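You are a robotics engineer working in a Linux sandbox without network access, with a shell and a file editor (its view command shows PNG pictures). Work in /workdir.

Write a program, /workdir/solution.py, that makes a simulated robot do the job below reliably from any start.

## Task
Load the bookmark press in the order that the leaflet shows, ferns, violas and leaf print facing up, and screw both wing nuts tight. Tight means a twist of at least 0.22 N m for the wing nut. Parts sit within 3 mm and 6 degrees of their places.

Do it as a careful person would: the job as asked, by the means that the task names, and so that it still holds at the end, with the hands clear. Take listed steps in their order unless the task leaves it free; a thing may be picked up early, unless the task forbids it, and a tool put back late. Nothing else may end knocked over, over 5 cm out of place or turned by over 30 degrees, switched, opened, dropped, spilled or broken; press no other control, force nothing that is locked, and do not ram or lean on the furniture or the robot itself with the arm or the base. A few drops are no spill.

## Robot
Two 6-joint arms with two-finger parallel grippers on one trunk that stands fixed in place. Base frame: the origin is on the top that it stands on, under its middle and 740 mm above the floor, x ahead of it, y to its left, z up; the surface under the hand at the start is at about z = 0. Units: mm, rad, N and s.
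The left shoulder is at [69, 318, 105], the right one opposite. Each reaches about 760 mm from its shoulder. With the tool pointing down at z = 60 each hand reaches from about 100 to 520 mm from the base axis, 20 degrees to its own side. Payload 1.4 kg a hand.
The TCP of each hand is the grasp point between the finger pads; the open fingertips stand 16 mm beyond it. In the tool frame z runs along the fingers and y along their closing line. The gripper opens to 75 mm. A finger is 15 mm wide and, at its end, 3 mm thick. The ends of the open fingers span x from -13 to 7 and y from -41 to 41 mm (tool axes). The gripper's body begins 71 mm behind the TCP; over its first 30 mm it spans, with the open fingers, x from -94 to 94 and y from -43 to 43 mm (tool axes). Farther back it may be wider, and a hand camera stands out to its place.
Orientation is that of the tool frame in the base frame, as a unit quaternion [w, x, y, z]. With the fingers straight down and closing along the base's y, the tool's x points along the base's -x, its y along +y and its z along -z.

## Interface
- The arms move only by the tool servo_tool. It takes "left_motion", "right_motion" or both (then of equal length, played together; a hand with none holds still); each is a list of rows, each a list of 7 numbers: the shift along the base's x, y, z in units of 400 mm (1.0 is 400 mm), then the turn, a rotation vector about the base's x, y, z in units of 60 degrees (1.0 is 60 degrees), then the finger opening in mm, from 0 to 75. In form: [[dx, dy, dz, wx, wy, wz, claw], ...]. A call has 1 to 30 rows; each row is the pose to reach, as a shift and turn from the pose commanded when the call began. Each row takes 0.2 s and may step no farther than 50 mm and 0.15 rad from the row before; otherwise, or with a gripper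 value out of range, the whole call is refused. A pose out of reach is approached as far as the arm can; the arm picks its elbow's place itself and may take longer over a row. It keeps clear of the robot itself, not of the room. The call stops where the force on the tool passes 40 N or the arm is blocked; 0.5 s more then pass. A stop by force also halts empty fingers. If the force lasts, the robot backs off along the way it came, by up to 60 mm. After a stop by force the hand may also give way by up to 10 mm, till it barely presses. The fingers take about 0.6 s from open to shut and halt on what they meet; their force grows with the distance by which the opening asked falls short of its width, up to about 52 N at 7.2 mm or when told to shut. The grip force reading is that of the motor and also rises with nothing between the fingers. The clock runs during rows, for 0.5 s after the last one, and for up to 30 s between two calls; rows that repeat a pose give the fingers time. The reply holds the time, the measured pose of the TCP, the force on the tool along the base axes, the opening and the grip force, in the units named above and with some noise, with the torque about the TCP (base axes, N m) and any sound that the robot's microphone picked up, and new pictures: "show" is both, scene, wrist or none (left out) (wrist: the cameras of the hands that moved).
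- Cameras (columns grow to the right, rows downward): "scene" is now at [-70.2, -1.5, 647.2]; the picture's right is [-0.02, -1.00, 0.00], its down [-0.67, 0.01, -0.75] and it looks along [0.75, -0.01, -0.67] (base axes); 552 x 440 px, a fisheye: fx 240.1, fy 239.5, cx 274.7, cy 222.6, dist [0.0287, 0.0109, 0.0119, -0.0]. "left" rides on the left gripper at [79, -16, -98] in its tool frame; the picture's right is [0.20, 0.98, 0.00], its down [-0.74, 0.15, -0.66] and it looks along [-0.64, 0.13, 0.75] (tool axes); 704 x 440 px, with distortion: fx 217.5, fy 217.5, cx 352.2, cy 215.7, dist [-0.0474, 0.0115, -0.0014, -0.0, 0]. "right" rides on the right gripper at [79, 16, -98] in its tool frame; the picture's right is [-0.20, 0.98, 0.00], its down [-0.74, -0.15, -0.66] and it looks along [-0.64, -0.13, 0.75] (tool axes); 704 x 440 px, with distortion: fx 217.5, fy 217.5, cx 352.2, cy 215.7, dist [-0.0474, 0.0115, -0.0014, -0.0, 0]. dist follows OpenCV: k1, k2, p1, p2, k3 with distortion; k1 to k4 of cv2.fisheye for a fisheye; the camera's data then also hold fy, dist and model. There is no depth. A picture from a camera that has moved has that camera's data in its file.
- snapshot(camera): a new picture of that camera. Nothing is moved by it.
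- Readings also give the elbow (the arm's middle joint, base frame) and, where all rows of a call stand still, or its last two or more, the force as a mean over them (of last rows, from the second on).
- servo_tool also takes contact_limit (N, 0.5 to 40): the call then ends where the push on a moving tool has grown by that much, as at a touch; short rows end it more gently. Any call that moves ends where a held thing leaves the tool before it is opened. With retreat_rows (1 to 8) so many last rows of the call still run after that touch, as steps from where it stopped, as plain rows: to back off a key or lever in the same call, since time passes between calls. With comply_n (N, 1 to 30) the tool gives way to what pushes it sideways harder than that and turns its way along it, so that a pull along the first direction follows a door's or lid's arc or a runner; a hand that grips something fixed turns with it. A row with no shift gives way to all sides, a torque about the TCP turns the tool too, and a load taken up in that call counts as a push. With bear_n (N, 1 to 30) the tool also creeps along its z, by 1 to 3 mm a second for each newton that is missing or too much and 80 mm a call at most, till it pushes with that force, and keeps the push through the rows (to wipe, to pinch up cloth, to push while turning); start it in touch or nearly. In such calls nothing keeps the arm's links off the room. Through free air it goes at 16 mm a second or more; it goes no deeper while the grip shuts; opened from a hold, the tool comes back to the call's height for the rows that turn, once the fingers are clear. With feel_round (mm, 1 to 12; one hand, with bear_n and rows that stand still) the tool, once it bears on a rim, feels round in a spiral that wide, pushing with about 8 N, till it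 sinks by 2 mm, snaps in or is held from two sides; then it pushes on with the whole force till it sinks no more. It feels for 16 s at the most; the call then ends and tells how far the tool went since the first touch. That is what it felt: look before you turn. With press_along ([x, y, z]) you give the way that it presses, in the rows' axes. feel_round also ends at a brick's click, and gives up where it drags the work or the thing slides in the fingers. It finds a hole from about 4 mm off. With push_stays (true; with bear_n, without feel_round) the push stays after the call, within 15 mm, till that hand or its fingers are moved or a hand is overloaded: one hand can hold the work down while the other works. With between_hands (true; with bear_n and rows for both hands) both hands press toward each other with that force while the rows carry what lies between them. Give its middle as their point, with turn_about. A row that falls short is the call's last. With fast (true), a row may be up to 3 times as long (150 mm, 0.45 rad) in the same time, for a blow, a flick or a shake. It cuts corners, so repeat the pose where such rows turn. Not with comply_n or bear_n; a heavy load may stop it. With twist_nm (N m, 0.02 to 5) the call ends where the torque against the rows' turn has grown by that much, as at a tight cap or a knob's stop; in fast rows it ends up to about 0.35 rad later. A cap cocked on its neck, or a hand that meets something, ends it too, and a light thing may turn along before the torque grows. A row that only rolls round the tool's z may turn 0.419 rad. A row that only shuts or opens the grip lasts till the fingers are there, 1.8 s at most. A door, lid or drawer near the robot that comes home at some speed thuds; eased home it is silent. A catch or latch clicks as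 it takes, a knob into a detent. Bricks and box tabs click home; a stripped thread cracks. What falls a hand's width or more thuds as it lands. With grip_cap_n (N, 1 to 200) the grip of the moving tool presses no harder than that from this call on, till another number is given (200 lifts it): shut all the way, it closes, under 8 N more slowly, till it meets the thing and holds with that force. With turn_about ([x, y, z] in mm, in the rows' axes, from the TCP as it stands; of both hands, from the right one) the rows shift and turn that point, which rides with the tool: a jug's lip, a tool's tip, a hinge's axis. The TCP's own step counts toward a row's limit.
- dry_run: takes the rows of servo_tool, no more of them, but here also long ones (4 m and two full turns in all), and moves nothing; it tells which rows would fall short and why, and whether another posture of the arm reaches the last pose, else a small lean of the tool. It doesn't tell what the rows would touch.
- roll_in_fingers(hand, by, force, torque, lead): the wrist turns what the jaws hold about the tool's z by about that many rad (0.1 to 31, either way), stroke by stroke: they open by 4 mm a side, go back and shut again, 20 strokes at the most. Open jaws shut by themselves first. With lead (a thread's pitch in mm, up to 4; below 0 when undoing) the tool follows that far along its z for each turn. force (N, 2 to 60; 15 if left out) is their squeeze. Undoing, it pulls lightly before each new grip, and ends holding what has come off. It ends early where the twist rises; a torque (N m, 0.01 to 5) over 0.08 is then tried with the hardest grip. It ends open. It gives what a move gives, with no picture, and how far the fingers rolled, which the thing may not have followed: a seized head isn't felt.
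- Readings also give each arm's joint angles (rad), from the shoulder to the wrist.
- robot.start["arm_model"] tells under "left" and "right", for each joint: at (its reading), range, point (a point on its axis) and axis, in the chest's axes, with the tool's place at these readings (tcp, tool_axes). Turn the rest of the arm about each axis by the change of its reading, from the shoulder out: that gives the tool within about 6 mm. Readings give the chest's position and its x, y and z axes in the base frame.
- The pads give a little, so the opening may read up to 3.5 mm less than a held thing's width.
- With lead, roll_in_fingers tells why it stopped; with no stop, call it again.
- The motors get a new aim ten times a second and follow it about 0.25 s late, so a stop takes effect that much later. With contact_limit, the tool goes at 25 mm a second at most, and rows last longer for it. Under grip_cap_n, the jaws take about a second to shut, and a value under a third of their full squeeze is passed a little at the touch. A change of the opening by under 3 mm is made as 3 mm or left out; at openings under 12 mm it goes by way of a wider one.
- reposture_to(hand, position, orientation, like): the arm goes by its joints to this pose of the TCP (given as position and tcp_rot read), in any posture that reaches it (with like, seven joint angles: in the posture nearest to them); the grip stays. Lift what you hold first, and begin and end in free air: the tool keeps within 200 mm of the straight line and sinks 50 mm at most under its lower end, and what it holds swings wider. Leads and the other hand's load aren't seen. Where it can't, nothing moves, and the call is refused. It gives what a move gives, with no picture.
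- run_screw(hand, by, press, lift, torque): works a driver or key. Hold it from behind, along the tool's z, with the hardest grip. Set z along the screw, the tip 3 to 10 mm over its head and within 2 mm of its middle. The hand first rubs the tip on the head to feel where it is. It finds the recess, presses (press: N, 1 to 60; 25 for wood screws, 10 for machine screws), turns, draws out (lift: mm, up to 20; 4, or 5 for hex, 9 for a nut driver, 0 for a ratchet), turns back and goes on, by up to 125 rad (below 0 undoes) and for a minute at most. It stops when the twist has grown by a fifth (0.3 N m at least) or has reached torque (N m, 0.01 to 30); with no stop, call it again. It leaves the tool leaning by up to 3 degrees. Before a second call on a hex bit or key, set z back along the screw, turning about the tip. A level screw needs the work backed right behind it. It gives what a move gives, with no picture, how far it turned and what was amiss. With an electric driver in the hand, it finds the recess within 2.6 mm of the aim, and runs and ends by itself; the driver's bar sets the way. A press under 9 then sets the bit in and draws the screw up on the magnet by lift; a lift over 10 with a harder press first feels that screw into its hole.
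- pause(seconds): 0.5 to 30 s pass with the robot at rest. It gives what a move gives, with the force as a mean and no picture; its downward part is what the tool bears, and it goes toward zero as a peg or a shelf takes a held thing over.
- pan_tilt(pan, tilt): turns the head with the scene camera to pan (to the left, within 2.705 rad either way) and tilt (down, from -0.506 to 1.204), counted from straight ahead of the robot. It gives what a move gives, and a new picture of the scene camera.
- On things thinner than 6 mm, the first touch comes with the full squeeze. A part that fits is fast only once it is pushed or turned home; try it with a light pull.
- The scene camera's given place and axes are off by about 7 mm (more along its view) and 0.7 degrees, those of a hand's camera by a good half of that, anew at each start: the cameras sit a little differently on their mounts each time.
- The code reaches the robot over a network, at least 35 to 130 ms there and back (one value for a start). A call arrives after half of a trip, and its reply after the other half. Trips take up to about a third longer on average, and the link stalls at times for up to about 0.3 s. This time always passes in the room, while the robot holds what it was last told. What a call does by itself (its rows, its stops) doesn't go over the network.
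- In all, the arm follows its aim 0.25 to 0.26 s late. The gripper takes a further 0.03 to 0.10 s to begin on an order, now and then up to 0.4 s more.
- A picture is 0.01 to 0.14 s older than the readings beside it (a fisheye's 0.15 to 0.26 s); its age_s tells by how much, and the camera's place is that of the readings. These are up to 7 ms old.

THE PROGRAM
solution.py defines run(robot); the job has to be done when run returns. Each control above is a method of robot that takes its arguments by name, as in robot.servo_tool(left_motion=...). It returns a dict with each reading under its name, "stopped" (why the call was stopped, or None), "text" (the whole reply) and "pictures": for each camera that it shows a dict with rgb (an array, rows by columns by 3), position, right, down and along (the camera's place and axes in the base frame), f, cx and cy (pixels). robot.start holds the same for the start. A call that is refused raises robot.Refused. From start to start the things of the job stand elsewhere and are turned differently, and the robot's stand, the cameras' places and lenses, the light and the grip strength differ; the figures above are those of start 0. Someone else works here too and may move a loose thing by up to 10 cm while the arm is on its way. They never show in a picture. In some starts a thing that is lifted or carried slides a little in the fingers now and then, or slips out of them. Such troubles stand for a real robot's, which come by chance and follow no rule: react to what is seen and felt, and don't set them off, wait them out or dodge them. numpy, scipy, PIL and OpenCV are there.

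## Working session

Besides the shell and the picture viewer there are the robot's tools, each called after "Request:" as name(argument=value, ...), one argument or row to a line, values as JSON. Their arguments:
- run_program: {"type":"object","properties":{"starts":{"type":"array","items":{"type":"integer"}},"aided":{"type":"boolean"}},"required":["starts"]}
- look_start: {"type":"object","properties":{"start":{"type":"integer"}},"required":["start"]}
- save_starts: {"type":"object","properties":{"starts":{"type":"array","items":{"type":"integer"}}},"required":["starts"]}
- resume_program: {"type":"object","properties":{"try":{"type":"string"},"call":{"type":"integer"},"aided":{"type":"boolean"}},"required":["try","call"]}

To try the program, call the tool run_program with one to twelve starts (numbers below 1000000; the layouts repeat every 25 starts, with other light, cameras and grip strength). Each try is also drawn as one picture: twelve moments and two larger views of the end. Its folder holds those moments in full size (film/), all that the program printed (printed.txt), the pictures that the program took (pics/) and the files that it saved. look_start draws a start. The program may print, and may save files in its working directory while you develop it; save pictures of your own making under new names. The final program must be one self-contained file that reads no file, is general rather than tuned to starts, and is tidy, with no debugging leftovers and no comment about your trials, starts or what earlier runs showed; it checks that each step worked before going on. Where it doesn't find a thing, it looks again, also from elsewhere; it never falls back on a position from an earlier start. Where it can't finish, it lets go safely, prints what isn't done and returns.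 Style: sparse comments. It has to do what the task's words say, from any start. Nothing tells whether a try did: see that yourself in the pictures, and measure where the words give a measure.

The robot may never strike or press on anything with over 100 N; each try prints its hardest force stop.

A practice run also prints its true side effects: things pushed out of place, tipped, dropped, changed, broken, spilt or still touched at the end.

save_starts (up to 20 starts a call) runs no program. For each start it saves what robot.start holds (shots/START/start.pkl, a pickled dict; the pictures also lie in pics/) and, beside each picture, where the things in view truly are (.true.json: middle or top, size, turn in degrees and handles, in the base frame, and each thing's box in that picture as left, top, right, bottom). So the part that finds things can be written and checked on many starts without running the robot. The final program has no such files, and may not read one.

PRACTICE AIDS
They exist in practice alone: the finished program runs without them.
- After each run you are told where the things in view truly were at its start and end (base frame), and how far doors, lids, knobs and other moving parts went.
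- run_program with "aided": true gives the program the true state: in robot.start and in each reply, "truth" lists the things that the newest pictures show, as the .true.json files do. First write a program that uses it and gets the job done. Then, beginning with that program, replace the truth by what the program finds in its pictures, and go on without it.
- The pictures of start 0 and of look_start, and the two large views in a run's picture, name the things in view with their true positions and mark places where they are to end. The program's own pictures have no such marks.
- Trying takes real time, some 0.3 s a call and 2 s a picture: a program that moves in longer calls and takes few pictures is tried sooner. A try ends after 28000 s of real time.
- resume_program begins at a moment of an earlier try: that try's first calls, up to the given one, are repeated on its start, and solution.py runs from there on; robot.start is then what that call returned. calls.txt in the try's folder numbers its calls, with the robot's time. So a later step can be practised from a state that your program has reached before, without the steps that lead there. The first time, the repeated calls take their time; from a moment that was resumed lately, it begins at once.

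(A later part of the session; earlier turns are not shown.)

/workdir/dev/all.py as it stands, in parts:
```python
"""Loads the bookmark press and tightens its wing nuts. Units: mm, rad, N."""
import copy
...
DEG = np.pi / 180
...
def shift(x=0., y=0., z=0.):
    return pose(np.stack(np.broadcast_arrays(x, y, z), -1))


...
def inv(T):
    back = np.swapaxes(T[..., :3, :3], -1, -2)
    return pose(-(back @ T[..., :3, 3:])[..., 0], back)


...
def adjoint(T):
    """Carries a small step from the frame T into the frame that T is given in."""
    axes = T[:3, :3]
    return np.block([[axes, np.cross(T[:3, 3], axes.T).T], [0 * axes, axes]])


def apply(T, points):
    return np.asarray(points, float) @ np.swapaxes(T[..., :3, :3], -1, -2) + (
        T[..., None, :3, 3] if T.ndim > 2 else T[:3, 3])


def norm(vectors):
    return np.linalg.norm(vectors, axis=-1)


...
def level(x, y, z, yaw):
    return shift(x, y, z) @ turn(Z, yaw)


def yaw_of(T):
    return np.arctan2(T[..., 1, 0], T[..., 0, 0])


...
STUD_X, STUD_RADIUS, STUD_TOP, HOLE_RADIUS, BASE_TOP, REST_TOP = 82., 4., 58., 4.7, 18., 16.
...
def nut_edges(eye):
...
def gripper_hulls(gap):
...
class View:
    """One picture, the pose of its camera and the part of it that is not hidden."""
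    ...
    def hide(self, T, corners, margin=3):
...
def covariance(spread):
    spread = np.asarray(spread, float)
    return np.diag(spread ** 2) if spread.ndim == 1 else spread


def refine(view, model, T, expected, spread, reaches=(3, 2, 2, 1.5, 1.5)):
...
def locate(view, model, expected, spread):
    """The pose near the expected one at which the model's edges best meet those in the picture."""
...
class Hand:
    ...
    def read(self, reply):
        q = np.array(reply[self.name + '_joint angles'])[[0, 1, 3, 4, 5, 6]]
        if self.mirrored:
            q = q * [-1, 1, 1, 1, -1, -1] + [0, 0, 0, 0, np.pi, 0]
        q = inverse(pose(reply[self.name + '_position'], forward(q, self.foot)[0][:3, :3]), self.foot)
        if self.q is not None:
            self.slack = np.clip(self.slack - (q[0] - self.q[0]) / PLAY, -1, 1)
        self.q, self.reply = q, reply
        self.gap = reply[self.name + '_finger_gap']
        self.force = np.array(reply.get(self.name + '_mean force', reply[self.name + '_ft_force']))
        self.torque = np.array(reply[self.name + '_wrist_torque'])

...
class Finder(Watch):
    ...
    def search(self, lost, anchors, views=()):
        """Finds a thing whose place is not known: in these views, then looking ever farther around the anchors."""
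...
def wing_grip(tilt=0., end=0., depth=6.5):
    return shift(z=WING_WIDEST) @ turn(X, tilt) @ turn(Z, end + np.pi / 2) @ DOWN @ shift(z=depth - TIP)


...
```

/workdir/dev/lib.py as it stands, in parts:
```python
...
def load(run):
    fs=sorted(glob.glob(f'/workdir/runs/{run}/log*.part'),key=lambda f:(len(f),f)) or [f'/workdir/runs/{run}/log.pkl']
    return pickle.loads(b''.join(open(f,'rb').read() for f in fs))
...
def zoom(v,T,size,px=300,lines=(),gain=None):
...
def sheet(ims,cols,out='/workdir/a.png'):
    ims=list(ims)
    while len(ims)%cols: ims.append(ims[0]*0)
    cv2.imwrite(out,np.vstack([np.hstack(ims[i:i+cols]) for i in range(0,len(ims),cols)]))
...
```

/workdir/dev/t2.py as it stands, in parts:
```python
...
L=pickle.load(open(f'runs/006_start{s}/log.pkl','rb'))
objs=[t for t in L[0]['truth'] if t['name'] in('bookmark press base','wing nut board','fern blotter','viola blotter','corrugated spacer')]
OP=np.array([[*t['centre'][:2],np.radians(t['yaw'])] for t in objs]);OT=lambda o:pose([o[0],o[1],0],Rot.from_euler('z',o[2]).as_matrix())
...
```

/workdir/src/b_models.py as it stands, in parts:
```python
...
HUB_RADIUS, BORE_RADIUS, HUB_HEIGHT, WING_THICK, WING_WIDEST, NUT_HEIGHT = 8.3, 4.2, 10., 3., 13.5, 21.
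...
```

```bash
cd /workdir && cat src/h_watch.py; sed -n 1,110p src/i_find.py
```

```text
# ---------------------------------------------------------------- looking

def spread_of(aside, up, roll, pitch, yaw):
    return np.r_[aside, aside, up, np.array([roll, pitch, yaw]) * DEG]


def standing(aside, yaw):
    return spread_of(aside, .3, .2, .2, yaw)


def posture(q):
    return np.stack([q[..., 0], q[..., 1:4].sum(-1), q[..., 4], q[..., 5]], -1)


class Watch(Room):
    def look(self, hand):
        view = hand.look()
        view.hide_balls(*self.shade(self.other(hand), self.other(hand).q))
        if hand.held:
            view.held = self.follow_grasp(hand, view)
            for box in hand.held.boxes:
                view.hide(view.tool @ hand.grasp, box_corners(*box))
        return self.take(view)

    @staticmethod
    def follow_grasp(hand, view):
        """Measures how the held thing lies in the fingers; it may have slid or pivoted. Narrow fingers hide too much."""
        carry = adjoint(inv(hand.grasp))
        fits = [locate(view, hand.held.model, view.tool @ hand.grasp, carry @ covariance(spread) @ carry.T)
                for spread in ([1.5, 1, 1.5, 3 * DEG, 3 * DEG, 2 * DEG], [6, 1, 5, 4 * DEG, 10 * DEG, 3 * DEG])]
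        fit = fits[int(fits[1].score > fits[0].score + .06)]
        if fit.score > (.45 if hand.held.print else .36) and hand.gap > 15:
            hand.grasp = inv(view.tool) @ fit.pose
        return fit

    @staticmethod
    def shade(hand, q):
        """Balls that cover all that the arm may hide."""
        centres, radii = hand.balls(q, 75, True)
        return np.vstack([centres, hand.foot, hand.foot * [1, 1, .3]]), np.r_[radii + 8, 55, 65]

    @staticmethod
    def in_sight(hand, tools, points, reach=330):
        """Which of the points the camera would see from each tool pose, with the fingers as in the last picture."""
        local = apply(inv(tools @ hand.mount), points)
        shown = hand.last_view.shows(hand.last_view.pixels(local))
        return shown & (local[..., 2] > 40) & (norm(local) < reach)

    def vantages(self, hand, centre, above=0., wide=1., count=500):
        """Random clear poses from which the camera looks toward the centre."""
        yaw, pitch, lean, ahead, aside, height = self.random.uniform(
            (-np.pi, -.4, -.4, -50 * wide, -70 * wide, 85), (np.pi, .4, .4, 50, 70 * wide, 135), (count, 6)).T
        tools = level(*centre[:2], above, yaw) @ shift(ahead, aside, height) @ downward(0, pitch, lean)
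        q = hand.joints(tools)
        good = np.flatnonzero(joint_room(q) > .06)[:80]
        good = good[self.clearance(hand, q[good], 75, loaded=True) > (22 if hand.calibrated else 36)]
        return tools[good], q[good]

    def tour(self, hand, things, count):
        """Looks at the things from postures as different as can be, to learn the arm's errors."""
        hand.look()
        views, marks = [], np.concatenate([apply(t.pose, [(x, 0, 0) for x in (-90, 0, 90)]) for t in things])
        tools, q = map(np.concatenate, zip(*[self.vantages(hand, t.middle(), 10.) for t in things]))
        shown, worth = self.in_sight(hand, tools, marks), np.ones(len(marks))
        novelty = np.full(len(q), 1.2)
        for _ in range(min(count, len(q))):
            k = np.argmax((shown @ worth) ** .5 * novelty - .1 * norm(q - hand.aim))
            novelty = np.minimum(novelty, norm((posture(q) - posture(q[k])) * [1.5, 2, 2, .6]))
            with suppress(Trouble):
                self.travel(hand, tools[k])
                worth[shown[k]] *= .6
                views.append(hand.look())
                views[-1].others = self.shade(self.other(hand), self.other(hand).q)
        if len(views) < 3:
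            return
        hand.find_fingers(views)
        for view in views:
            view.hide_balls(*view.others)
            self.take(view)
        self.review(views)
        self.review(views)
        hand.calibrated = sum(bool(view.sightings) for view in views) > 2

    def calibrate(self, hand):
        things = sorted(self.all(*LOOKS), key=lambda thing: norm(thing.middle() - hand.foot))
        things = things[:1] + [thing for thing in things[1:] if norm(thing.middle() - hand.foot) < 560]
        for _ in range(2):
            if not hand.calibrated:
                self.tour(hand, things, 8)
        if not hand.calibrated:
            raise Trouble(f'the {hand.name} camera does not find the parts')

    def view_of(self, place, above=0., hand=None, radius=25., unlike=()):
        """A close picture of the place, from another side than these views."""
        marks = place + radius * np.vstack([0 * Z, ring(0 * Z, 1, 8)[:, :3]])
        hands = [hand] if hand else sorted(self.hands, key=lambda h: norm(place - h.foot) + 200 * (not h.calibrated))
        for hand, wide in itertools.product(hands, (1, 3)):
            tools, q = self.vantages(hand, place, above, wide)
            if not len(q):
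                continue
            self.calibrate(hand)
            rays = (tools @ hand.mount)[:, :3, 3] - place
            merit = self.in_sight(hand, tools, marks, 480).mean(1) * 4 - norm(rays) / 100 - .15 * norm(q - hand.aim)
            for view in unlike:
                merit += 2 * np.minimum(norm(unit(rays) - unit(view.camera[:3, 3] - place)), .7)
            for k in np.argsort(-merit)[:3]:
                with suppress(Trouble):
                    self.travel(hand, tools[k])
                    return self.look(hand)
        raise Trouble('no arm can look there')

    def views_of(self, place, count, **options):
        views = []
        for _ in range(count):
            views.append(self.view_of(place, unlike=views, **options))
        return views


# ---------------------------------------------------------------- finding the things

LONG_THINGS = {'base': 1, 'board': 1, 'fern': 1, 'viola': 1, 'spacer': 2, 'top': 1}
NEIGHBOURS = {'base': ('board',), 'board': ('base',), 'fern': ('viola',), 'viola': ('fern',), 'spacer': ('fern', 'top'),
              'top': ('spacer',), 'washer': ('board',), 'nut': ('board', 'base')}
# Heading and lean of the left and the right upper arm, in degrees, for one overview after the other.
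STANCES = (((0, 5), (0, 5)), ((-50, 45), (-25, -15)), ((25, -15), (50, 45)), ((-30, -15), (30, -15)),
           ((50, 20), (-50, 20)), ((-15, 40), (15, 40)))
PLACES = on_plane(grid(np.arange(40, 720, 20.), np.arange(-760, 761, 20.)).T, 8.)


def unplaced(kind):
    if kind not in THICKNESS:
        return Thing(kind, np.eye(4), standing(10, 4))
    if kind == 'top':
        return Thing(kind, shift(z=22.), spread_of(10, 6, 12, 4, 4))
    return Thing(kind, shift(z=REST_TOP + THICKNESS[kind]), spread_of(10, 1.5, 1, .5, 4))


class Finder(Watch):
    def __init__(self, robot):
        super().__init__([Hand(robot, name) for name in ('left', 'right')])
        self.robot, self.overviews, self.loose = robot, [], dict(LONG_THINGS, washer=2, nut=2)
        self.washers, self.nuts = (), {}

    def overview(self, pan=0.):
        self.robot.pan_tilt(pan=pan, tilt=1.)
        view = View(self.robot.snapshot(camera='scene')['pictures']['scene'])
        for hand in self.hands:
            view.hide_balls(*self.shade(hand, hand.q))
        view.hide_balls([(0, 0, 10), (-60, 0, 10)], [58, 58])
        self.overviews.append(view)
        return view

    def blank_out(self, view):
        for leaflet in self.all('leaflet'):
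            view.hide(leaflet.pose, box_corners((-222, -152, 0), (222, 160, 0)))

    def uncover(self):
        """Swings and leans the arms so that they hide other parts of the table than in the last overview."""
        stances = np.array(STANCES[len(self.overviews) % len(STANCES)]) * DEG
        for k in np.argsort(stances[:, 1]):
            spots = self.parking(self.hands[k])
            for spot in spots[np.argsort(norm(spots[:, :2] - stances[k]))[:3]]:
                with suppress(Trouble):
                    self.drive(self.hands[k], spot)
                    break

    def overlaps(self, thing, others):
        points = apply(thing.pose, thing.balls()[:, :3]) * [1, 1, 0]
        return any((other.distance(points + other.middle() * Z) < 1).mean() > .25 for other in others)

    def explore(self):
        """Finds the leaflet and the long things with the head camera, moving the arms out of its way."""
        sought, found, leaflets = [unplaced(kind) for kind in LONG_THINGS], [], []
        for attempt in range(6):
            view = self.overview((0, 0, .3, -.3, .15, -.15)[attempt])
            if not any(fit.score > .6 and fit.share > .8 for fit in leaflets):
                leaflets.append(find_leaflet(view))
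            self.things = []
            self.add(Thing('leaflet', max(leaflets, key=lambda fit: fit.score * fit.share ** .3).pose,
                           [15, 5, 12, DEG, 2 * DEG, DEG]))
            self.blank_out(view)
            found += long_things(view, sought)
            merits = {}
            for merit, thing, T in sorted(found, key=lambda item: -item[0]):
                thing = thing.at(T, thing.spread * [1.2, 1.2, 1, 1, 1, .8])
                if (merit > .2 and len(self.all(thing.kind)) < LONG_THINGS[thing.kind]
                        and not self.overlaps(thing, self.all(*LONG_THINGS))):
                    merits[self.add(thing)] = merit
            for thing, other in itertools.permutations(merits, 2):
                if merits[thing] > .45 and norm(thing.middle() - other.middle()) < 250:
                    self.admit(thing)
            self.solve()
            if attempt and len(merits) == sum(LONG_THINGS.values()) and min(merits.values()) > .42 - .04 * attempt:
                break
            self.uncover()

    def add_rests(self):
        """The rests are mostly hidden; they lie under the raised plates and toward the darker side of a lone one."""
        plates = [plate for plate in self.all('fern', 'viola', 'spacer') if plate.pose[2, 3] > 14]
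        for plate in plates:
            T, sides = level(*plate.pose[:2, 3], 0, yaw_of(plate.pose)), [0]
            if sum(norm(other.middle() - plate.middle()) < 100 for other in plates) == 1:
                strip = on_plane(grid(np.arange(-64, 65, 8), np.arange(32, 105, 6)).T, 3.)
                sides.append(min((-1, 1), key=lambda side: self.brightness(apply(T, strip * [1, side, 1]))))
            for side in sides:
                self.add(Thing('rest', T @ shift(y=side * 76.), standing(2, 1)))

    def brightness(self, points):
        points = points[np.min([thing.distance(points + 10 * Z) for thing in self.all(*LOOKS)], 0) > 12]
        values = np.concatenate([patch(view, np.eye(4), points[view.covers(points)])[:, 0] - table_tone(view)[0]
                                 for view in self.overviews + self.views])
        return np.median(values) if len(values) else 0.

    def vacant(self, places, kind, views=()):
        """Which places are clear of the leaflet, the robot and known things of this kind, also as the views see them."""
        known = [thing.middle() for thing in self.all(kind)]
        known += [apply(base.pose, (side * STUD_X, 0, 50)) for base in self.all('base')
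                  for side in (self.nuts if kind == 'nut' else self.washers)]
        room = [thing.distance(places) - 8 for thing in self.all('leaflet')]
        room += [norm((places - hand.foot)[..., :2]) - 60 for hand in self.hands]
        for middle in known:
            room.append(norm(places - middle) - 16)
            room += [norm(np.cross(places - middle, unit(places - view.camera[:3, 3]))) - 12 for view in views]
        return np.min(room, 0) > 0

    def fitted(self, thing, views):
        """The thing fitted to these views, or None unless two of them show it and it is not one already known."""
        for view in views:
```

```bash
cd /workdir/dev && cat > n1.py <<'E'
from lib import *
import re,os
rows=[]
for d in sorted(glob.glob('/workdir/runs/0[45]*')):
    run=os.path.basename(d)
    if not os.path.exists(d+'/trace.txt') or not glob.glob(d+'/log*'): continue
    L=open(d+'/trace.txt').read().split('\n')
    idx=[i for i,l in enumerate(L) if re.search(r'threaded \[-?8\d\.\d -?[\d.]+ 5[2-7]',l)]
    idx=[i for i in idx if 'pick nut' in [l for l in L[:i] if ' pick ' in l][-1]]
    if not idx: continue
    log,notes=load(run)
    for i in idx:
        c=int(L[i].split()[0][1:]); j=max(k for k in range(i) if ' pick ' in L[k])
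        held=np.sum([[float(x) for x in re.search(r'\[([^]]*)\]',l).group(1).split()] for l in L[j:i-1] if ' held ' in l],0)
        cr=[l for l in L[j:i] if 'creep' in l][-1].split(); c0=int(cr[0][1:]); hz=float(cr[-1])
        view=[v for v in notes['views'] if v[0]==c]
        if not view: continue
        tool=view[0][2]
        def get(name,c,near=None):
            for k in range(c,0,-1):
                t=[t for t in log[k][2].get('truth') or [] if t['name']==name and (near is None or norm(np.subtract(t['centre'],near)[:2])<25)]
                if t: return t[0]
        b=get('bookmark press base',c0); n0=get('wing nut',c0,tool[:3,3]); n1=get('wing nut',c,tool[:3,3]); n2=get('wing nut',c+2,tool[:3,3])
        B=level(*b['centre'][:2],0,b['yaw']*DEG); s=min((apply(B,k*STUD_X*X) for k in(1,-1)),key=lambda p:norm((p-tool[:3,3])[:2]))
        off=(np.array(n0['centre'])-s)*[1,1,0]@tool[:3,:3]
        sgn=np.sign(np.array([-np.sin(n0['yaw']*DEG),np.cos(n0['yaw']*DEG),0])@tool[:3,0])
        ok=[l for l in L[i:i+4] if '  nut ' in l]
        r=[*off[:2],n0['centre'][2]-10-58-hz,abs(held[1]),held[2],n1['centre'][2],n2['centre'][2],log[c-1][2][view[0][4]+'_ft_force'][2]]
        rows.append(r); print(run[:3],run[9:],c,view[0][4][0],np.round(r,1),'FAIL' if ok and 'False' in ok[0] else '')
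rows=np.array(rows);print(rows.mean(0),rows.std(0)); print(np.corrcoef(rows.T).round(2))
E
python3 n1.py
```

```text
043 105 323 l [-0.3 -0.5  1.3  0.9 -1.1 66.  65.   2.4] 
043 105 708 l [ 1.8 -0.   1.7  1.8 -2.2 66.  65.   4. ] 
043 108 329 r [ 0.1  2.3  2.   0.8 -1.4 66.  65.   3.5] 
043 108 686 r [ 1.3  0.7  0.2  0.5 -0.2 66.  65.   0.8] 
043 109 291 l [ 3.5 -0.8  1.5  0.5  0.1 66.  65.   2.3] 
043 109 572 l [ 1.8 -1.8  0.9  0.4 -0.8 66.  65.   3.1] 
043 111 288 l [ 1.1  0.7  1.8  0.4 -0.9 66.  65.   2.1] 
043 111 603 l [ 1.4  0.3  0.9  1.1 -0.2 66.  65.   1.8] 
043 112 298 l [ 1.9  0.8  0.5  0.4 -0.5 66.  65.   1.4] 
043 112 634 l [ 1.   0.8  1.4  0.8 -1.3 66.  65.   2. ] 
043 113 302 l [ 1.8  0.7  2.3  1.  -1.2 67.  65.   4. ] 
043 113 636 l [-1.2 -0.5  0.2  0.9 -0.9 66.  65.   2.2] 
043 114 328 r [-0.3  0.6  0.7  0.1  0.1 66.  65.   3.3] FAIL
043 115 318 l [ 1.8  0.9  0.7  0.7 -0.4 66.  65.   0.4] 
043 115 579 l [ 0.5  0.9 -2.5  0.8 -0.3 66.  65.   5.3] 
044 107 330 l [ 1.5  0.7  1.5  0.4 -1.5 66.  65.   1.7] 
044 107 652 l [ 2.2 -0.2  1.6  0.5 -0.6 68.  65.   1.4] 
044 114 297 r [ 0.6  0.5 -0.6  0.6  0.3 66.  65.   5.3] 
044 114 581 r [ 1.5  0.1  1.4  0.8 -0.1 66.  65.   0.6] 
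044 117 321 l [ 1.6 -0.2  2.5  1.3 -2.3 66.  65.   1.4] 
044 117 918 l [ 2.   0.7  4.5  2.7 -3.5 68.  68.   0.5] 
044 119 289 l [-0.5  0.7  0.8  0.4 -0.9 66.  65.  -0.2] 
044 119 623 l [ 0.   0.6  1.5  0.2 -0.9 66.  65.   1.7] 
044 122 449 r [ 1.4  0.3  3.1  0.8 -1.4 67.  65.   1.8] 
044 122 795 l [ 0.4 -0.9  2.   0.8 -1.3 66.  65.   1.3] 
044 123 304 l [ 1.   0.1  1.2  1.2 -2.2 66.  65.   2.7] 
044 123 602 l [ 1.8  1.4  0.8  0.6 -1.2 66.  65.   3.4] 
044 124 283 l [ 1.8 -0.6  1.8  1.1 -1.3 66.  65.   1.7] 
044 124 589 l [ 2.  -1.2  2.   1.3 -0.8 66.  65.   2.2] 
045 104 359 l [ 1.7 -1.3  1.5  0.5 -1.1 68.  65.   2.8] 
045 104 676 r [ 0.7  1.9  0.9  0.7 -0.4 66.  65.   2.5] 
045 117 340 l [ 1.9  1.   1.1  0.9 -2.7 66.  65.   2.9] 
045 117 674 l [ 1.6  0.2  3.2  1.2 -2.3 68.  65.   2.9] 
045 121 363 l [ 0.1  1.   0.9  0.8 -1.2 67.  65.   1.9] 
045 121 683 l [ 1.8  1.   0.9  0.9 -0.5 66.  65.   4.1] 
045 122 345 r [ 1.1  1.7  0.1  2.1 -2.6 66.  65.   2.1] 
045 122 737 l [ 1.3 -0.5  2.6  0.7 -2.1 68.  65.   0.9] 
051 216 351 l [ 1.1  0.4  1.   0.3 -0.3 66.  65.   2.7] 
051 216 667 l [-1.5  0.5  0.2  0.1 -1.5 66.  65.  -0.2] 
051 218 405 l [ 2.   0.4  1.8  1.7 -2.6 68.  68.   3.9] FAIL
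051 218 461 l [ 2.3 -0.6  2.8  1.9 -2.3 66.  65.   1.6] 
051 218 819 l [ 1.2  0.8  1.9  1.4 -1.5 68.  65.   2.6] 
051 220 313 l [ 1.2 -0.8  0.6  0.3 -1.7 66.  65.   2.1] 
051 220 620 l [ 2.3 -0.4  2.9  1.9 -1.7 68.  68.   4. ] FAIL
051 220 661 l [ 1.5  0.2  2.   1.3 -1.9 66.  65.   2.8] 
051 223 642 l [ 1.5  0.5  0.4  0.2 -0.4 66.  65.   2.2] 
051 223 1014 l [ 0.3 -0.4  0.8  0.3 -0.9 66.  65.   3.1] 
051 224 376 l [ 0.1  0.8  0.8  0.1 -0.5 67.  65.  -0.2] 
051 224 667 l [ 0.9 -0.6  1.5  1.  -0.8 68.  68.   3.9] FAIL
051 224 741 l [ 0.1  0.1  1.8  0.9 -0.7 66.  65.   0.2] 
[ 1.13  0.25  1.35  0.86 -1.17 66.44 65.24  2.26] [0.94 0.82 1.07 0.55 0.83 0.78 0.81 1.3 ]
[[ 1.   -0.19  0.38  0.37 -0.18  0.23  0.2   0.19]
 [-0.19  1.   -0.22 -0.01 -0.   -0.16 -0.09  0.02]
 [ 0.38 -0.22  1.    0.5  -0.56  0.49  0.36 -0.21]
 [ 0.37 -0.01  0.5   1.   -0.68  0.32  0.51  0.15]
 [-0.18 -0.   -0.56 -0.68  1.   -0.34 -0.35  0.04]
 [ 0.23 -0.16  0.49  0.32 -0.34  1.    0.59  0.07]
 [ 0.2  -0.09  0.36  0.51 -0.35  0.59  1.    0.19]
 [ 0.19  0.02 -0.21  0.15  0.04  0.07  0.19  1.  ]]
```

```bash
cd /workdir && grep -n "def nut_edges" -B22 -A32 src/b_models.py; grep -n "^def locate" -B62 -A40 src/c_vision.py
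```

```text
90-        slab = np.vstack(slab + leaf_edges(height, eye) * (face == 'top'))
91-        for side in (1, -1):
92-            seat = np.array([side * STUD_X, 0, height])
93-            if side in nuts:
94-                sight = slab[:, None, :3] + np.arange(0, 70, 5)[:, None] * unit(eye - slab[:, :3])[:, None] - seat
95-                slab = slab[~((norm(sight[..., :2]) < 21) & (abs(sight[..., 2] - 18) < 14)).any(1)]
96-            else:
97-                marks += stud_edges(side, height + WASHER_THICK * (side in washers), eye)
98-            if side in washers:
99-                marks.append(far_half(ring(seat, WASHER_RADIUS, 36, weight=1.5), 2 * seat - eye, .1))
100-        return np.vstack([slab] + marks)
101-    return edges
102-
103-
104-def washer_edges(eye):
105-    return np.vstack([ring(0 * Z, WASHER_RADIUS, 32), ring(0 * Z, WASHER_HOLE, 12, weight=.7)])
106-
107-
108-def board_edges(eye):
109-    return np.vstack(slab_edges((95., 25.), BOARD_TOP, 0, eye, darker=.4))
110-
111-
112:def nut_edges(eye):
113-    rows = cylinder_sides(0 * Z, HUB_RADIUS, 0, HUB_HEIGHT, eye, 6)
114-    for z, seen in ((0, eye[2] < 0), (HUB_HEIGHT, eye[2] > HUB_HEIGHT)):
115-        rim = ring(z * Z, HUB_RADIUS, 24)
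116-        if not seen:
117-            rim = rim[(rim[:, 6:9] * (eye - rim[:, :3])).sum(1) > 0]
118-        rows += [rim, ring(z * Z, BORE_RADIUS, 14)] if seen else [rim]
119-    for side, (a, b) in itertools.product((1, -1), zip(WING[:-1], WING[1:])):
120-        a, b = np.array([side * a[0], 0, a[1]]), np.array([side * b[0], 0, b[1]])
121-        outward = side * np.cross(Y, unit(b - a))
122-        face = np.sign(eye[1]) * (-1 if outward @ (eye - a) > 0 else 1) * WING_THICK / 2 * Y
123-        rows.append(segment(a + face, b + face, outward, max(2, int(norm(b - a) / 1.6))))
124-    rows = np.vstack(rows)
125-    sight = rows[:, None, :3] + np.arange(1.5, 36, 1.5)[:, None] * unit(eye - rows[:, :3])[:, None]
126-    return rows[~in_nut(sight, -.4).any(1)]
127-
128-
129-def in_nut(points, margin=0.):
130-    x, y, z = np.moveaxis(points, -1, 0)
131-    hub = (np.hypot(x, y) < HUB_RADIUS + margin) & (abs(z - HUB_HEIGHT / 2) < HUB_HEIGHT / 2 + margin)
132-    wing = abs(y) < WING_THICK / 2 + margin
133-    for a, b in zip(WING, np.roll(WING, -1, 0)):
134-        along = unit(b - a)
135-        wing &= (abs(x) - a[0]) * along[1] - (z - a[1]) * along[0] < margin
136-    return hub | wing
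137-
138-
139-NUT_BODY = np.vstack([ring(z * Z, HUB_RADIUS - 1, 8)[:, :3] for z in (1, 5, 9)] + [
140-    np.insert(WING + inward * (WING.mean(0) - WING), 1, 0, 1) * [side, 1, 1] for side in (1, -1) for inward in (.12, .5)])
141-
142-
143-def leaflet_edges(eye):
144-    return np.vstack(slab_edges(LEAFLET, 0, 0, eye, step=10.))
127-        a, b, c = size[i, k], size[i, k + 1], size[i, k + 2]
128-        offsets = steps[k + 2] + np.clip(.25 * (a - c) / np.minimum(a - 2 * b + c, -1e-6), -.25, .25)
129-        return offsets, peak[i, k] * contrast[i, k] ** 2 / (contrast[i, k] ** 2 + .05 ** 2)
130-
131-
132-class Fit:
133-    def __init__(self, pose, information, score, share):
134-        self.pose, self.information, self.score, self.share = pose, information, score, share
135-
136-
137-def covariance(spread):
138-    spread = np.asarray(spread, float)
139-    return np.diag(spread ** 2) if spread.ndim == 1 else spread
140-
141-
142-def refine(view, model, T, expected, spread, reaches=(3, 2, 2, 1.5, 1.5)):
143-    stiffness = np.linalg.inv(covariance(spread))
144-    for reach in reaches:
145-        rows, where, normals, motion, share = view.outline(model, T)
146-        if len(rows) < 8:
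147-            return Fit(T, np.zeros((6, 6)), 0., 0.)
148-        offsets, strength = view.nearest_edges(where, normals, rows[:, 9], reach)
149-        slope = (normals[:, None] @ motion)[:, 0]
150-        astray, step = log6(inv(expected) @ T), np.zeros(6)
151-        for _ in range(4):
152-            weights = rows[:, 10] * strength / (1 + ((offsets - slope @ step) / (reach / 3)) ** 2) / .8 ** 2
153-            information = slope.T @ (weights[:, None] * slope)
154-            step = np.linalg.solve(information + stiffness, slope.T @ (weights * offsets) - stiffness @ astray)
155-        T = T @ exp6(step)
156-    hits = np.clip(agreement(sample(view.field(0), where), normals, rows[:, 9]), 0, 1) ** .5
157-    hits *= strength * np.exp(-.5 * ((offsets - slope @ step) / .8) ** 2)
158-    return Fit(T, information, np.average(hits, weights=rows[:, 10]), share)
159-
160-
161-def rough_poses(view, model, T, spread, count=1500, modes=5):
162-    """Poses within the spread whose outlines lie best on the picture's edges."""
163-    rows, where, normals, motion, _ = view.outline(model, T)
164-    if len(rows) < 8:
165-        return [T]
166-    random = np.random.default_rng(0)
167-    root = np.linalg.cholesky(covariance(spread))
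168-    keep = slice(None, None, max(1, len(rows) // 70))
169-    rows, where, normals, motion = rows[keep], where[keep], normals[keep], motion[keep] @ root
170-    across = (normals[:, None] @ motion)[:, 0]
171-    metric = across.T @ across / len(across)
172-    sizes, ways = np.linalg.eigh(metric)
173-    tries = np.r_[np.zeros((1, 6)), 1.2 * random.normal(size=(count, 6))]
174-    for sigma in (3, 2, 1.3, .8):
175-        if sigma > .8 and sizes.sum() < (sigma / 2) ** 2:
176-            continue
177-        moved = where + np.einsum('nij,kj->kni', motion, tries)
178-        merit = agreement(sample(view.field(sigma), moved), normals, rows[:, 9]) * view.shows(moved)
179-        merit = np.average(merit, 1, rows[:, 10]) - .004 * (tries ** 2).sum(1)
180-        best, order = [], tries[np.argsort(-merit)[:300]]
181-        while len(order) and len(best) < 2 * modes:
182-            best.append(order[0])
183-            order = order[(((order - order[0]) @ metric) * (order - order[0])).sum(1) > (.8 * sigma) ** 2]
184-        jitter = random.normal(size=(count // 2, 6)) * np.minimum(.4 * sigma / np.sqrt(abs(sizes) + 1e-9), .5)
185-        tries = np.r_[best, np.resize(best, jitter.shape) + jitter @ ways.T]
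186-    return [T @ exp6(root @ step) for step in best[:modes]]
187-
188-
189:def locate(view, model, expected, spread):
190-    """The pose near the expected one at which the model's edges best meet those in the picture."""
191-    stiffness = np.linalg.inv(covariance(spread))
192-
193-    def merit(fit):
194-        astray = log6(inv(expected) @ fit.pose)
195-        return fit.score * min(1., fit.share / .3) - .003 * astray @ stiffness @ astray
196-
197-    fits = [refine(view, model, T, expected, spread, (4, 3, 2)) for T in rough_poses(view, model, expected, spread)]
198-    return refine(view, model, max(fits, key=merit).pose, expected, spread, (2, 1.5, 1.5))
199-
200-
```

```bash
cd /workdir/dev && cat > n2.py <<'E'
from lib import *
import re,os
out=[]
for d in sorted(glob.glob('/workdir/runs/0[45]*')):
    run=os.path.basename(d)
    if not os.path.exists(d+'/trace.txt') or not glob.glob(d+'/log*'): continue
    L=open(d+'/trace.txt').read().split('\n')
    idx=[i for i,l in enumerate(L) if re.search(r'threaded \[-?8\d\.\d -?[\d.]+ 5[2-7]',l)]
    idx=[i for i in idx if 'pick nut' in [l for l in L[:i] if ' pick ' in l][-1]]
    if not idx: continue
    log,notes=load(run)
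    for i in idx:
        j=max(k for k in range(i) if ' pick ' in L[k])
        for n,c in enumerate([int(l.split()[0][1:]) for l in L[j:i] if ' held ' in l]):
            _,camera,tool,gap,name=[v for v in notes['views'] if v[0]==c][0]
            t=[t for k in (c,c-1) for t in log[k][2].get('truth') or [] if t['name']=='wing nut' and norm(np.subtract(t['centre'],tool[:3,3])[:2])<25]
            if t: out.append(dict(run=run,c=c,n=n,camera=camera,tool=tool,gap=gap,name=name,t=t[0],pic=list(log[c][2]['pictures'].values())[0]))
pickle.dump(out,open('heldnuts.pkl','wb'));print(len(out))
E
python3 n2.py; cat > n3.py <<'E'
from lib import *
D=pickle.load(open('heldnuts.pkl','rb'));R=[];ims=[]
for d in D:
    v=View(dict(d['pic'],rgb=cv2.imdecode(d['pic']['rgb'],1)),d['camera']);tool=d['tool']
    for hull in gripper_hulls(d['gap']): v.hide(tool,hull)
    g=inv(wing_grip());T=tool@g; T=level(*T[:2,3],d['t']['centre'][2]-10,yaw_of(T))
    for k in range(3):
        g=inv(tool)@T;carry=adjoint(inv(g))
        f=locate(v,nut_edges,T,carry@covariance([3,1,3,2*DEG,2*DEG,2*DEG])@carry.T);T=f.pose
    R.append([d['n'],f.score,apply(T,10*Z)[2]-d['t']['centre'][2],*(inv(tool)@T@np.r_[0,0,10,1])[:3],(T[:3,2]*[1,1,0])@tool[:3,0]/DEG])
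    if d['run'][:3]=='051' and d['n']==1 and len(ims)<12:
        ims.append(zoom(v,T@shift(z=10),52,380,[nut_edges(apply(inv(T),v.camera[:3,3]))[:,:3]]));print(d['run'],d['c'],np.round(R[-1],2))
R=np.array(R)
for n in range(3): print(n,R[R[:,0]==n].mean(0),R[R[:,0]==n].std(0))
sheet(ims,4)
E
python3 n3.py
```

```text
161
051_start216 345 [ 1.    0.66 -1.   -0.61  0.3  10.51 -1.09]
051_start216 661 [ 1.    0.73 -0.38 -1.42  0.11 12.18 -0.47]
051_start218 399 [ 1.    0.7  -4.21 -2.84  0.75 16.42 -0.53]
051_start218 455 [ 1.    0.69 -3.82 -2.95  0.58 14.86 -0.89]
051_start218 813 [ 1.    0.63 -0.77 -0.85  0.33 12.12 -0.17]
051_start220 307 [ 1.    0.56 -1.53 -0.8   0.46 14.58 -0.5 ]
051_start220 614 [ 1.    0.64 -2.51 -2.6   0.41 14.39 -0.48]
051_start220 654 [ 1.    0.66 -2.53 -2.31  0.47 15.36  0.39]
051_start223 636 [ 1.    0.71 -0.91 -0.13  0.25 10.01 -0.24]
051_start223 991 [ 1.    0.76 -1.74 -0.32  0.3  13.05  0.48]
051_start224 367 [ 1.    0.64 -1.19  0.39 -0.   11.35  0.03]
051_start224 661 [ 1.    0.58 -2.63 -1.97  0.   14.33 -0.53]
0 [ 0.    0.62 -2.04 -1.44  0.32 13.1  -0.61] [0.   0.05 1.31 0.98 0.35 1.55 0.53]
1 [ 1.    0.62 -1.86 -1.29  0.27 12.97 -0.42] [0.   0.06 1.16 0.97 0.36 1.72 0.75]
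2 [ 2.    0.61 -2.34 -1.59  0.34 13.67 -0.67] [0.   0.05 1.08 1.04 0.3  1.76 1.24]
```

View /workdir/a.png

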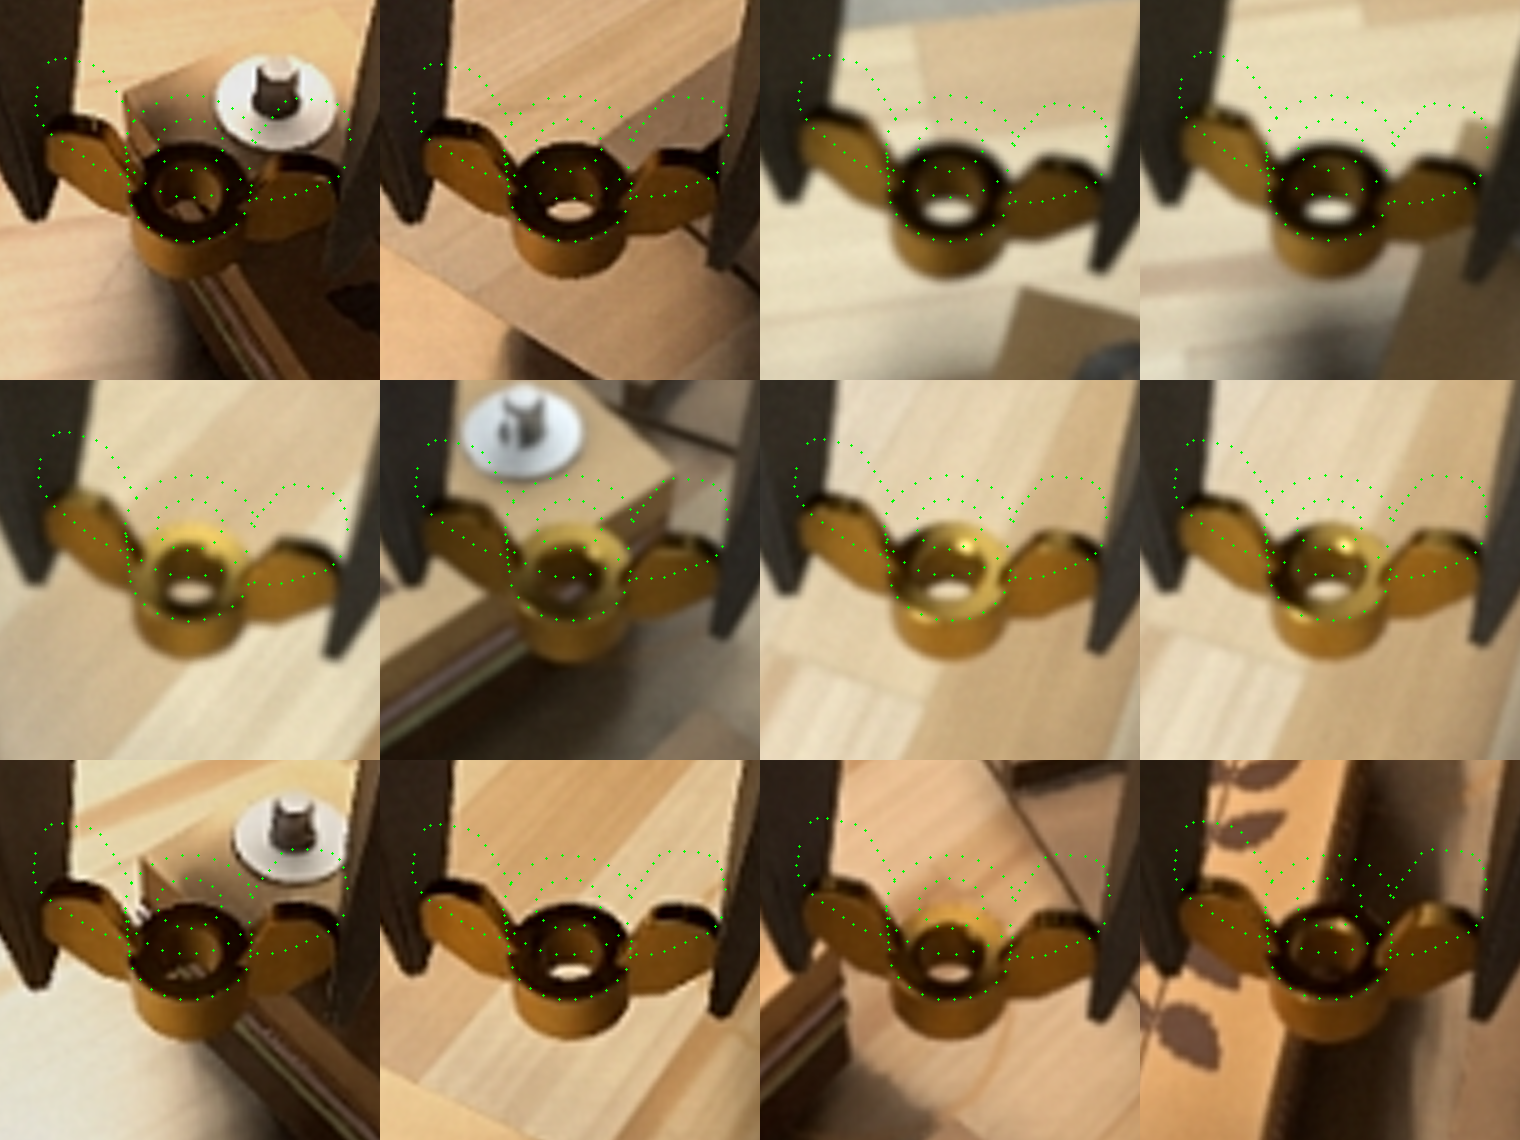

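```bash
cd /workdir/dev && sed -n 1,30p ../src/b_models.py; cat > n3.py <<'E'
from lib import *
D=pickle.load(open('heldnuts.pkl','rb'))[::2]
V=[]
for d in D:
    v=View(dict(d['pic'],rgb=cv2.imdecode(d['pic']['rgb'],1)),d['camera']);tool=d['tool']
    for hull in gripper_hulls(d['gap']): v.hide(tool,hull)
    V.append(v)
W0,H0,B0,HH0=WING.copy(),HUB_RADIUS,BORE_RADIUS,HUB_HEIGHT
def test(name,model):
    R=[]
    for d,v in zip(D,V):
        tool=d['tool'];g=inv(wing_grip());T=tool@g; T=level(*T[:2,3],d['t']['centre'][2]-10,yaw_of(T))
        for k in range(3):
            g=inv(tool)@T;carry=adjoint(inv(g));S=carry@covariance([3,1,3,2*DEG,2*DEG,2*DEG])@carry.T
            f=refine(v,model,T,T,S) if k else locate(v,model,T,S);T=f.pose
        R.append([f.score*10,apply(T,10*Z)[2]-d['t']['centre'][2],*(inv(tool)@T@np.r_[0,0,0,1])[:3],(T[:3,2]*[1,1,0])@tool[:3,0]/DEG])
    R=np.array(R);print(name,R.mean(0),R.std(0))
test('base',nut_edges)
HUB_RADIUS=H0-.2;test('hub',nut_edges);HUB_RADIUS=H0
BORE_RADIUS=B0-.3;test('bore',nut_edges);BORE_RADIUS=B0
WING=W0*[.98,1];test('wingx',nut_edges)
WING=W0*[1,.97];test('wingz',nut_edges);WING=W0
def sc(eye):
    r=nut_edges(eye);r[:,:3]=(r[:,:3]-10*Z)*.982+10*Z;return r
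test('scale',sc)
def ins(eye):
    r=nut_edges(eye);r[:,:3]-=.12*r[:,6:9];return r
test('inset',ins)
E
python3 n3.py
```

```text
# ---------------------------------------------------------------- shapes of the things

PLATE = np.array([100., 25.])
STUD_X, STUD_RADIUS, STUD_TOP, HOLE_RADIUS, BASE_TOP, REST_TOP = 82., 4., 58., 4.7, 18., 16.
WASHER_RADIUS, WASHER_HOLE, WASHER_THICK, WASHER_X, WASHER_TOP, BOARD_TOP = 12., 4.5, 2., 22., 20., 8.
HUB_RADIUS, BORE_RADIUS, HUB_HEIGHT, WING_THICK, WING_WIDEST, NUT_HEIGHT = 8.3, 4.2, 10., 3., 13.5, 21.
WING_SPAN, PITCH = 38.6, 1.25
NUT_TILTS, HUB_LEVELS = np.array([0, 90, 123]) * DEG, np.array([5, 8.4, 9.7])  # standing, lying, tipped onto its wings
WING = np.array([(8.3, 2.7), (12.3, 3.5), (18.8, 9.8), (19.9, 13.5), (18.7, 19), (16.8, 20.8), (11.6, 20.3),
                 (7.4, 10.3)])
LEAF = np.array([(10.7, 3.6), (10.7, 6.8), (12.7, 10.3), (16.2, 12.7), (20, 14), (23.9, 14.5), (23.7, 10), (22.2, 6),
                 (20, 3)])
THICKNESS = {'fern': 4., 'viola': 4., 'spacer': 4., 'top': 12.}
WASHER_SEATS = shift((-WASHER_X, WASHER_X), 0, WASHER_TOP)
LEAFLET = np.array([210., 148.5])
LEAFLET_LEAN = turn(X, 63 * DEG) @ shift(y=LEAFLET[1])
TIP = 15.7
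FINGER_OUTLINE = np.array([(-35.8, 0, -25), (-6.4, 0, 14.5), (4.7, 0, 15), (6.7, 2.1, TIP), (6.75, 7.3, -12.8),
                           (6.6, 23, -50)])


def edge_rows(points, along, outward, darker=0., weight=1.):
    """Edge samples: point, direction, the way out of the face, whether the face is the darker side, weight."""
    rows = np.zeros((len(points), 11))
    rows[:, :3], rows[:, 3:6], rows[:, 6:9], rows[:, 9], rows[:, 10] = points, along, outward, darker, weight
    return rows


def segment(a, b, outward, count, **kind):
    a, b = np.asarray(a, float), np.asarray(b, float)
base [ 6.15 -2.03 -1.33  0.34 23.24 -0.53] [0.58 1.1  1.   0.37 1.64 0.99]
hub [ 6.15 -2.03 -1.33  0.34 23.24 -0.53] [0.58 1.1  1.   0.37 1.64 0.99]
bore [ 6.15 -2.03 -1.33  0.34 23.24 -0.53] [0.58 1.1  1.   0.37 1.64 0.99]
wingx [ 6.15 -2.03 -1.33  0.34 23.24 -0.53] [0.58 1.1  1.   0.37 1.64 0.99]
wingz [ 6.15 -2.03 -1.33  0.34 23.24 -0.53] [0.58 1.1  1.   0.37 1.64 0.99]
scale [ 6.16 -0.16  0.04  0.13 21.37 -0.54] [0.56 1.08 0.98 0.31 1.57 1.09]
inset [ 6.08 -0.79 -0.44  0.21 21.99 -0.58] [0.56 1.13 1.01 0.31 1.62 1.  ]
```

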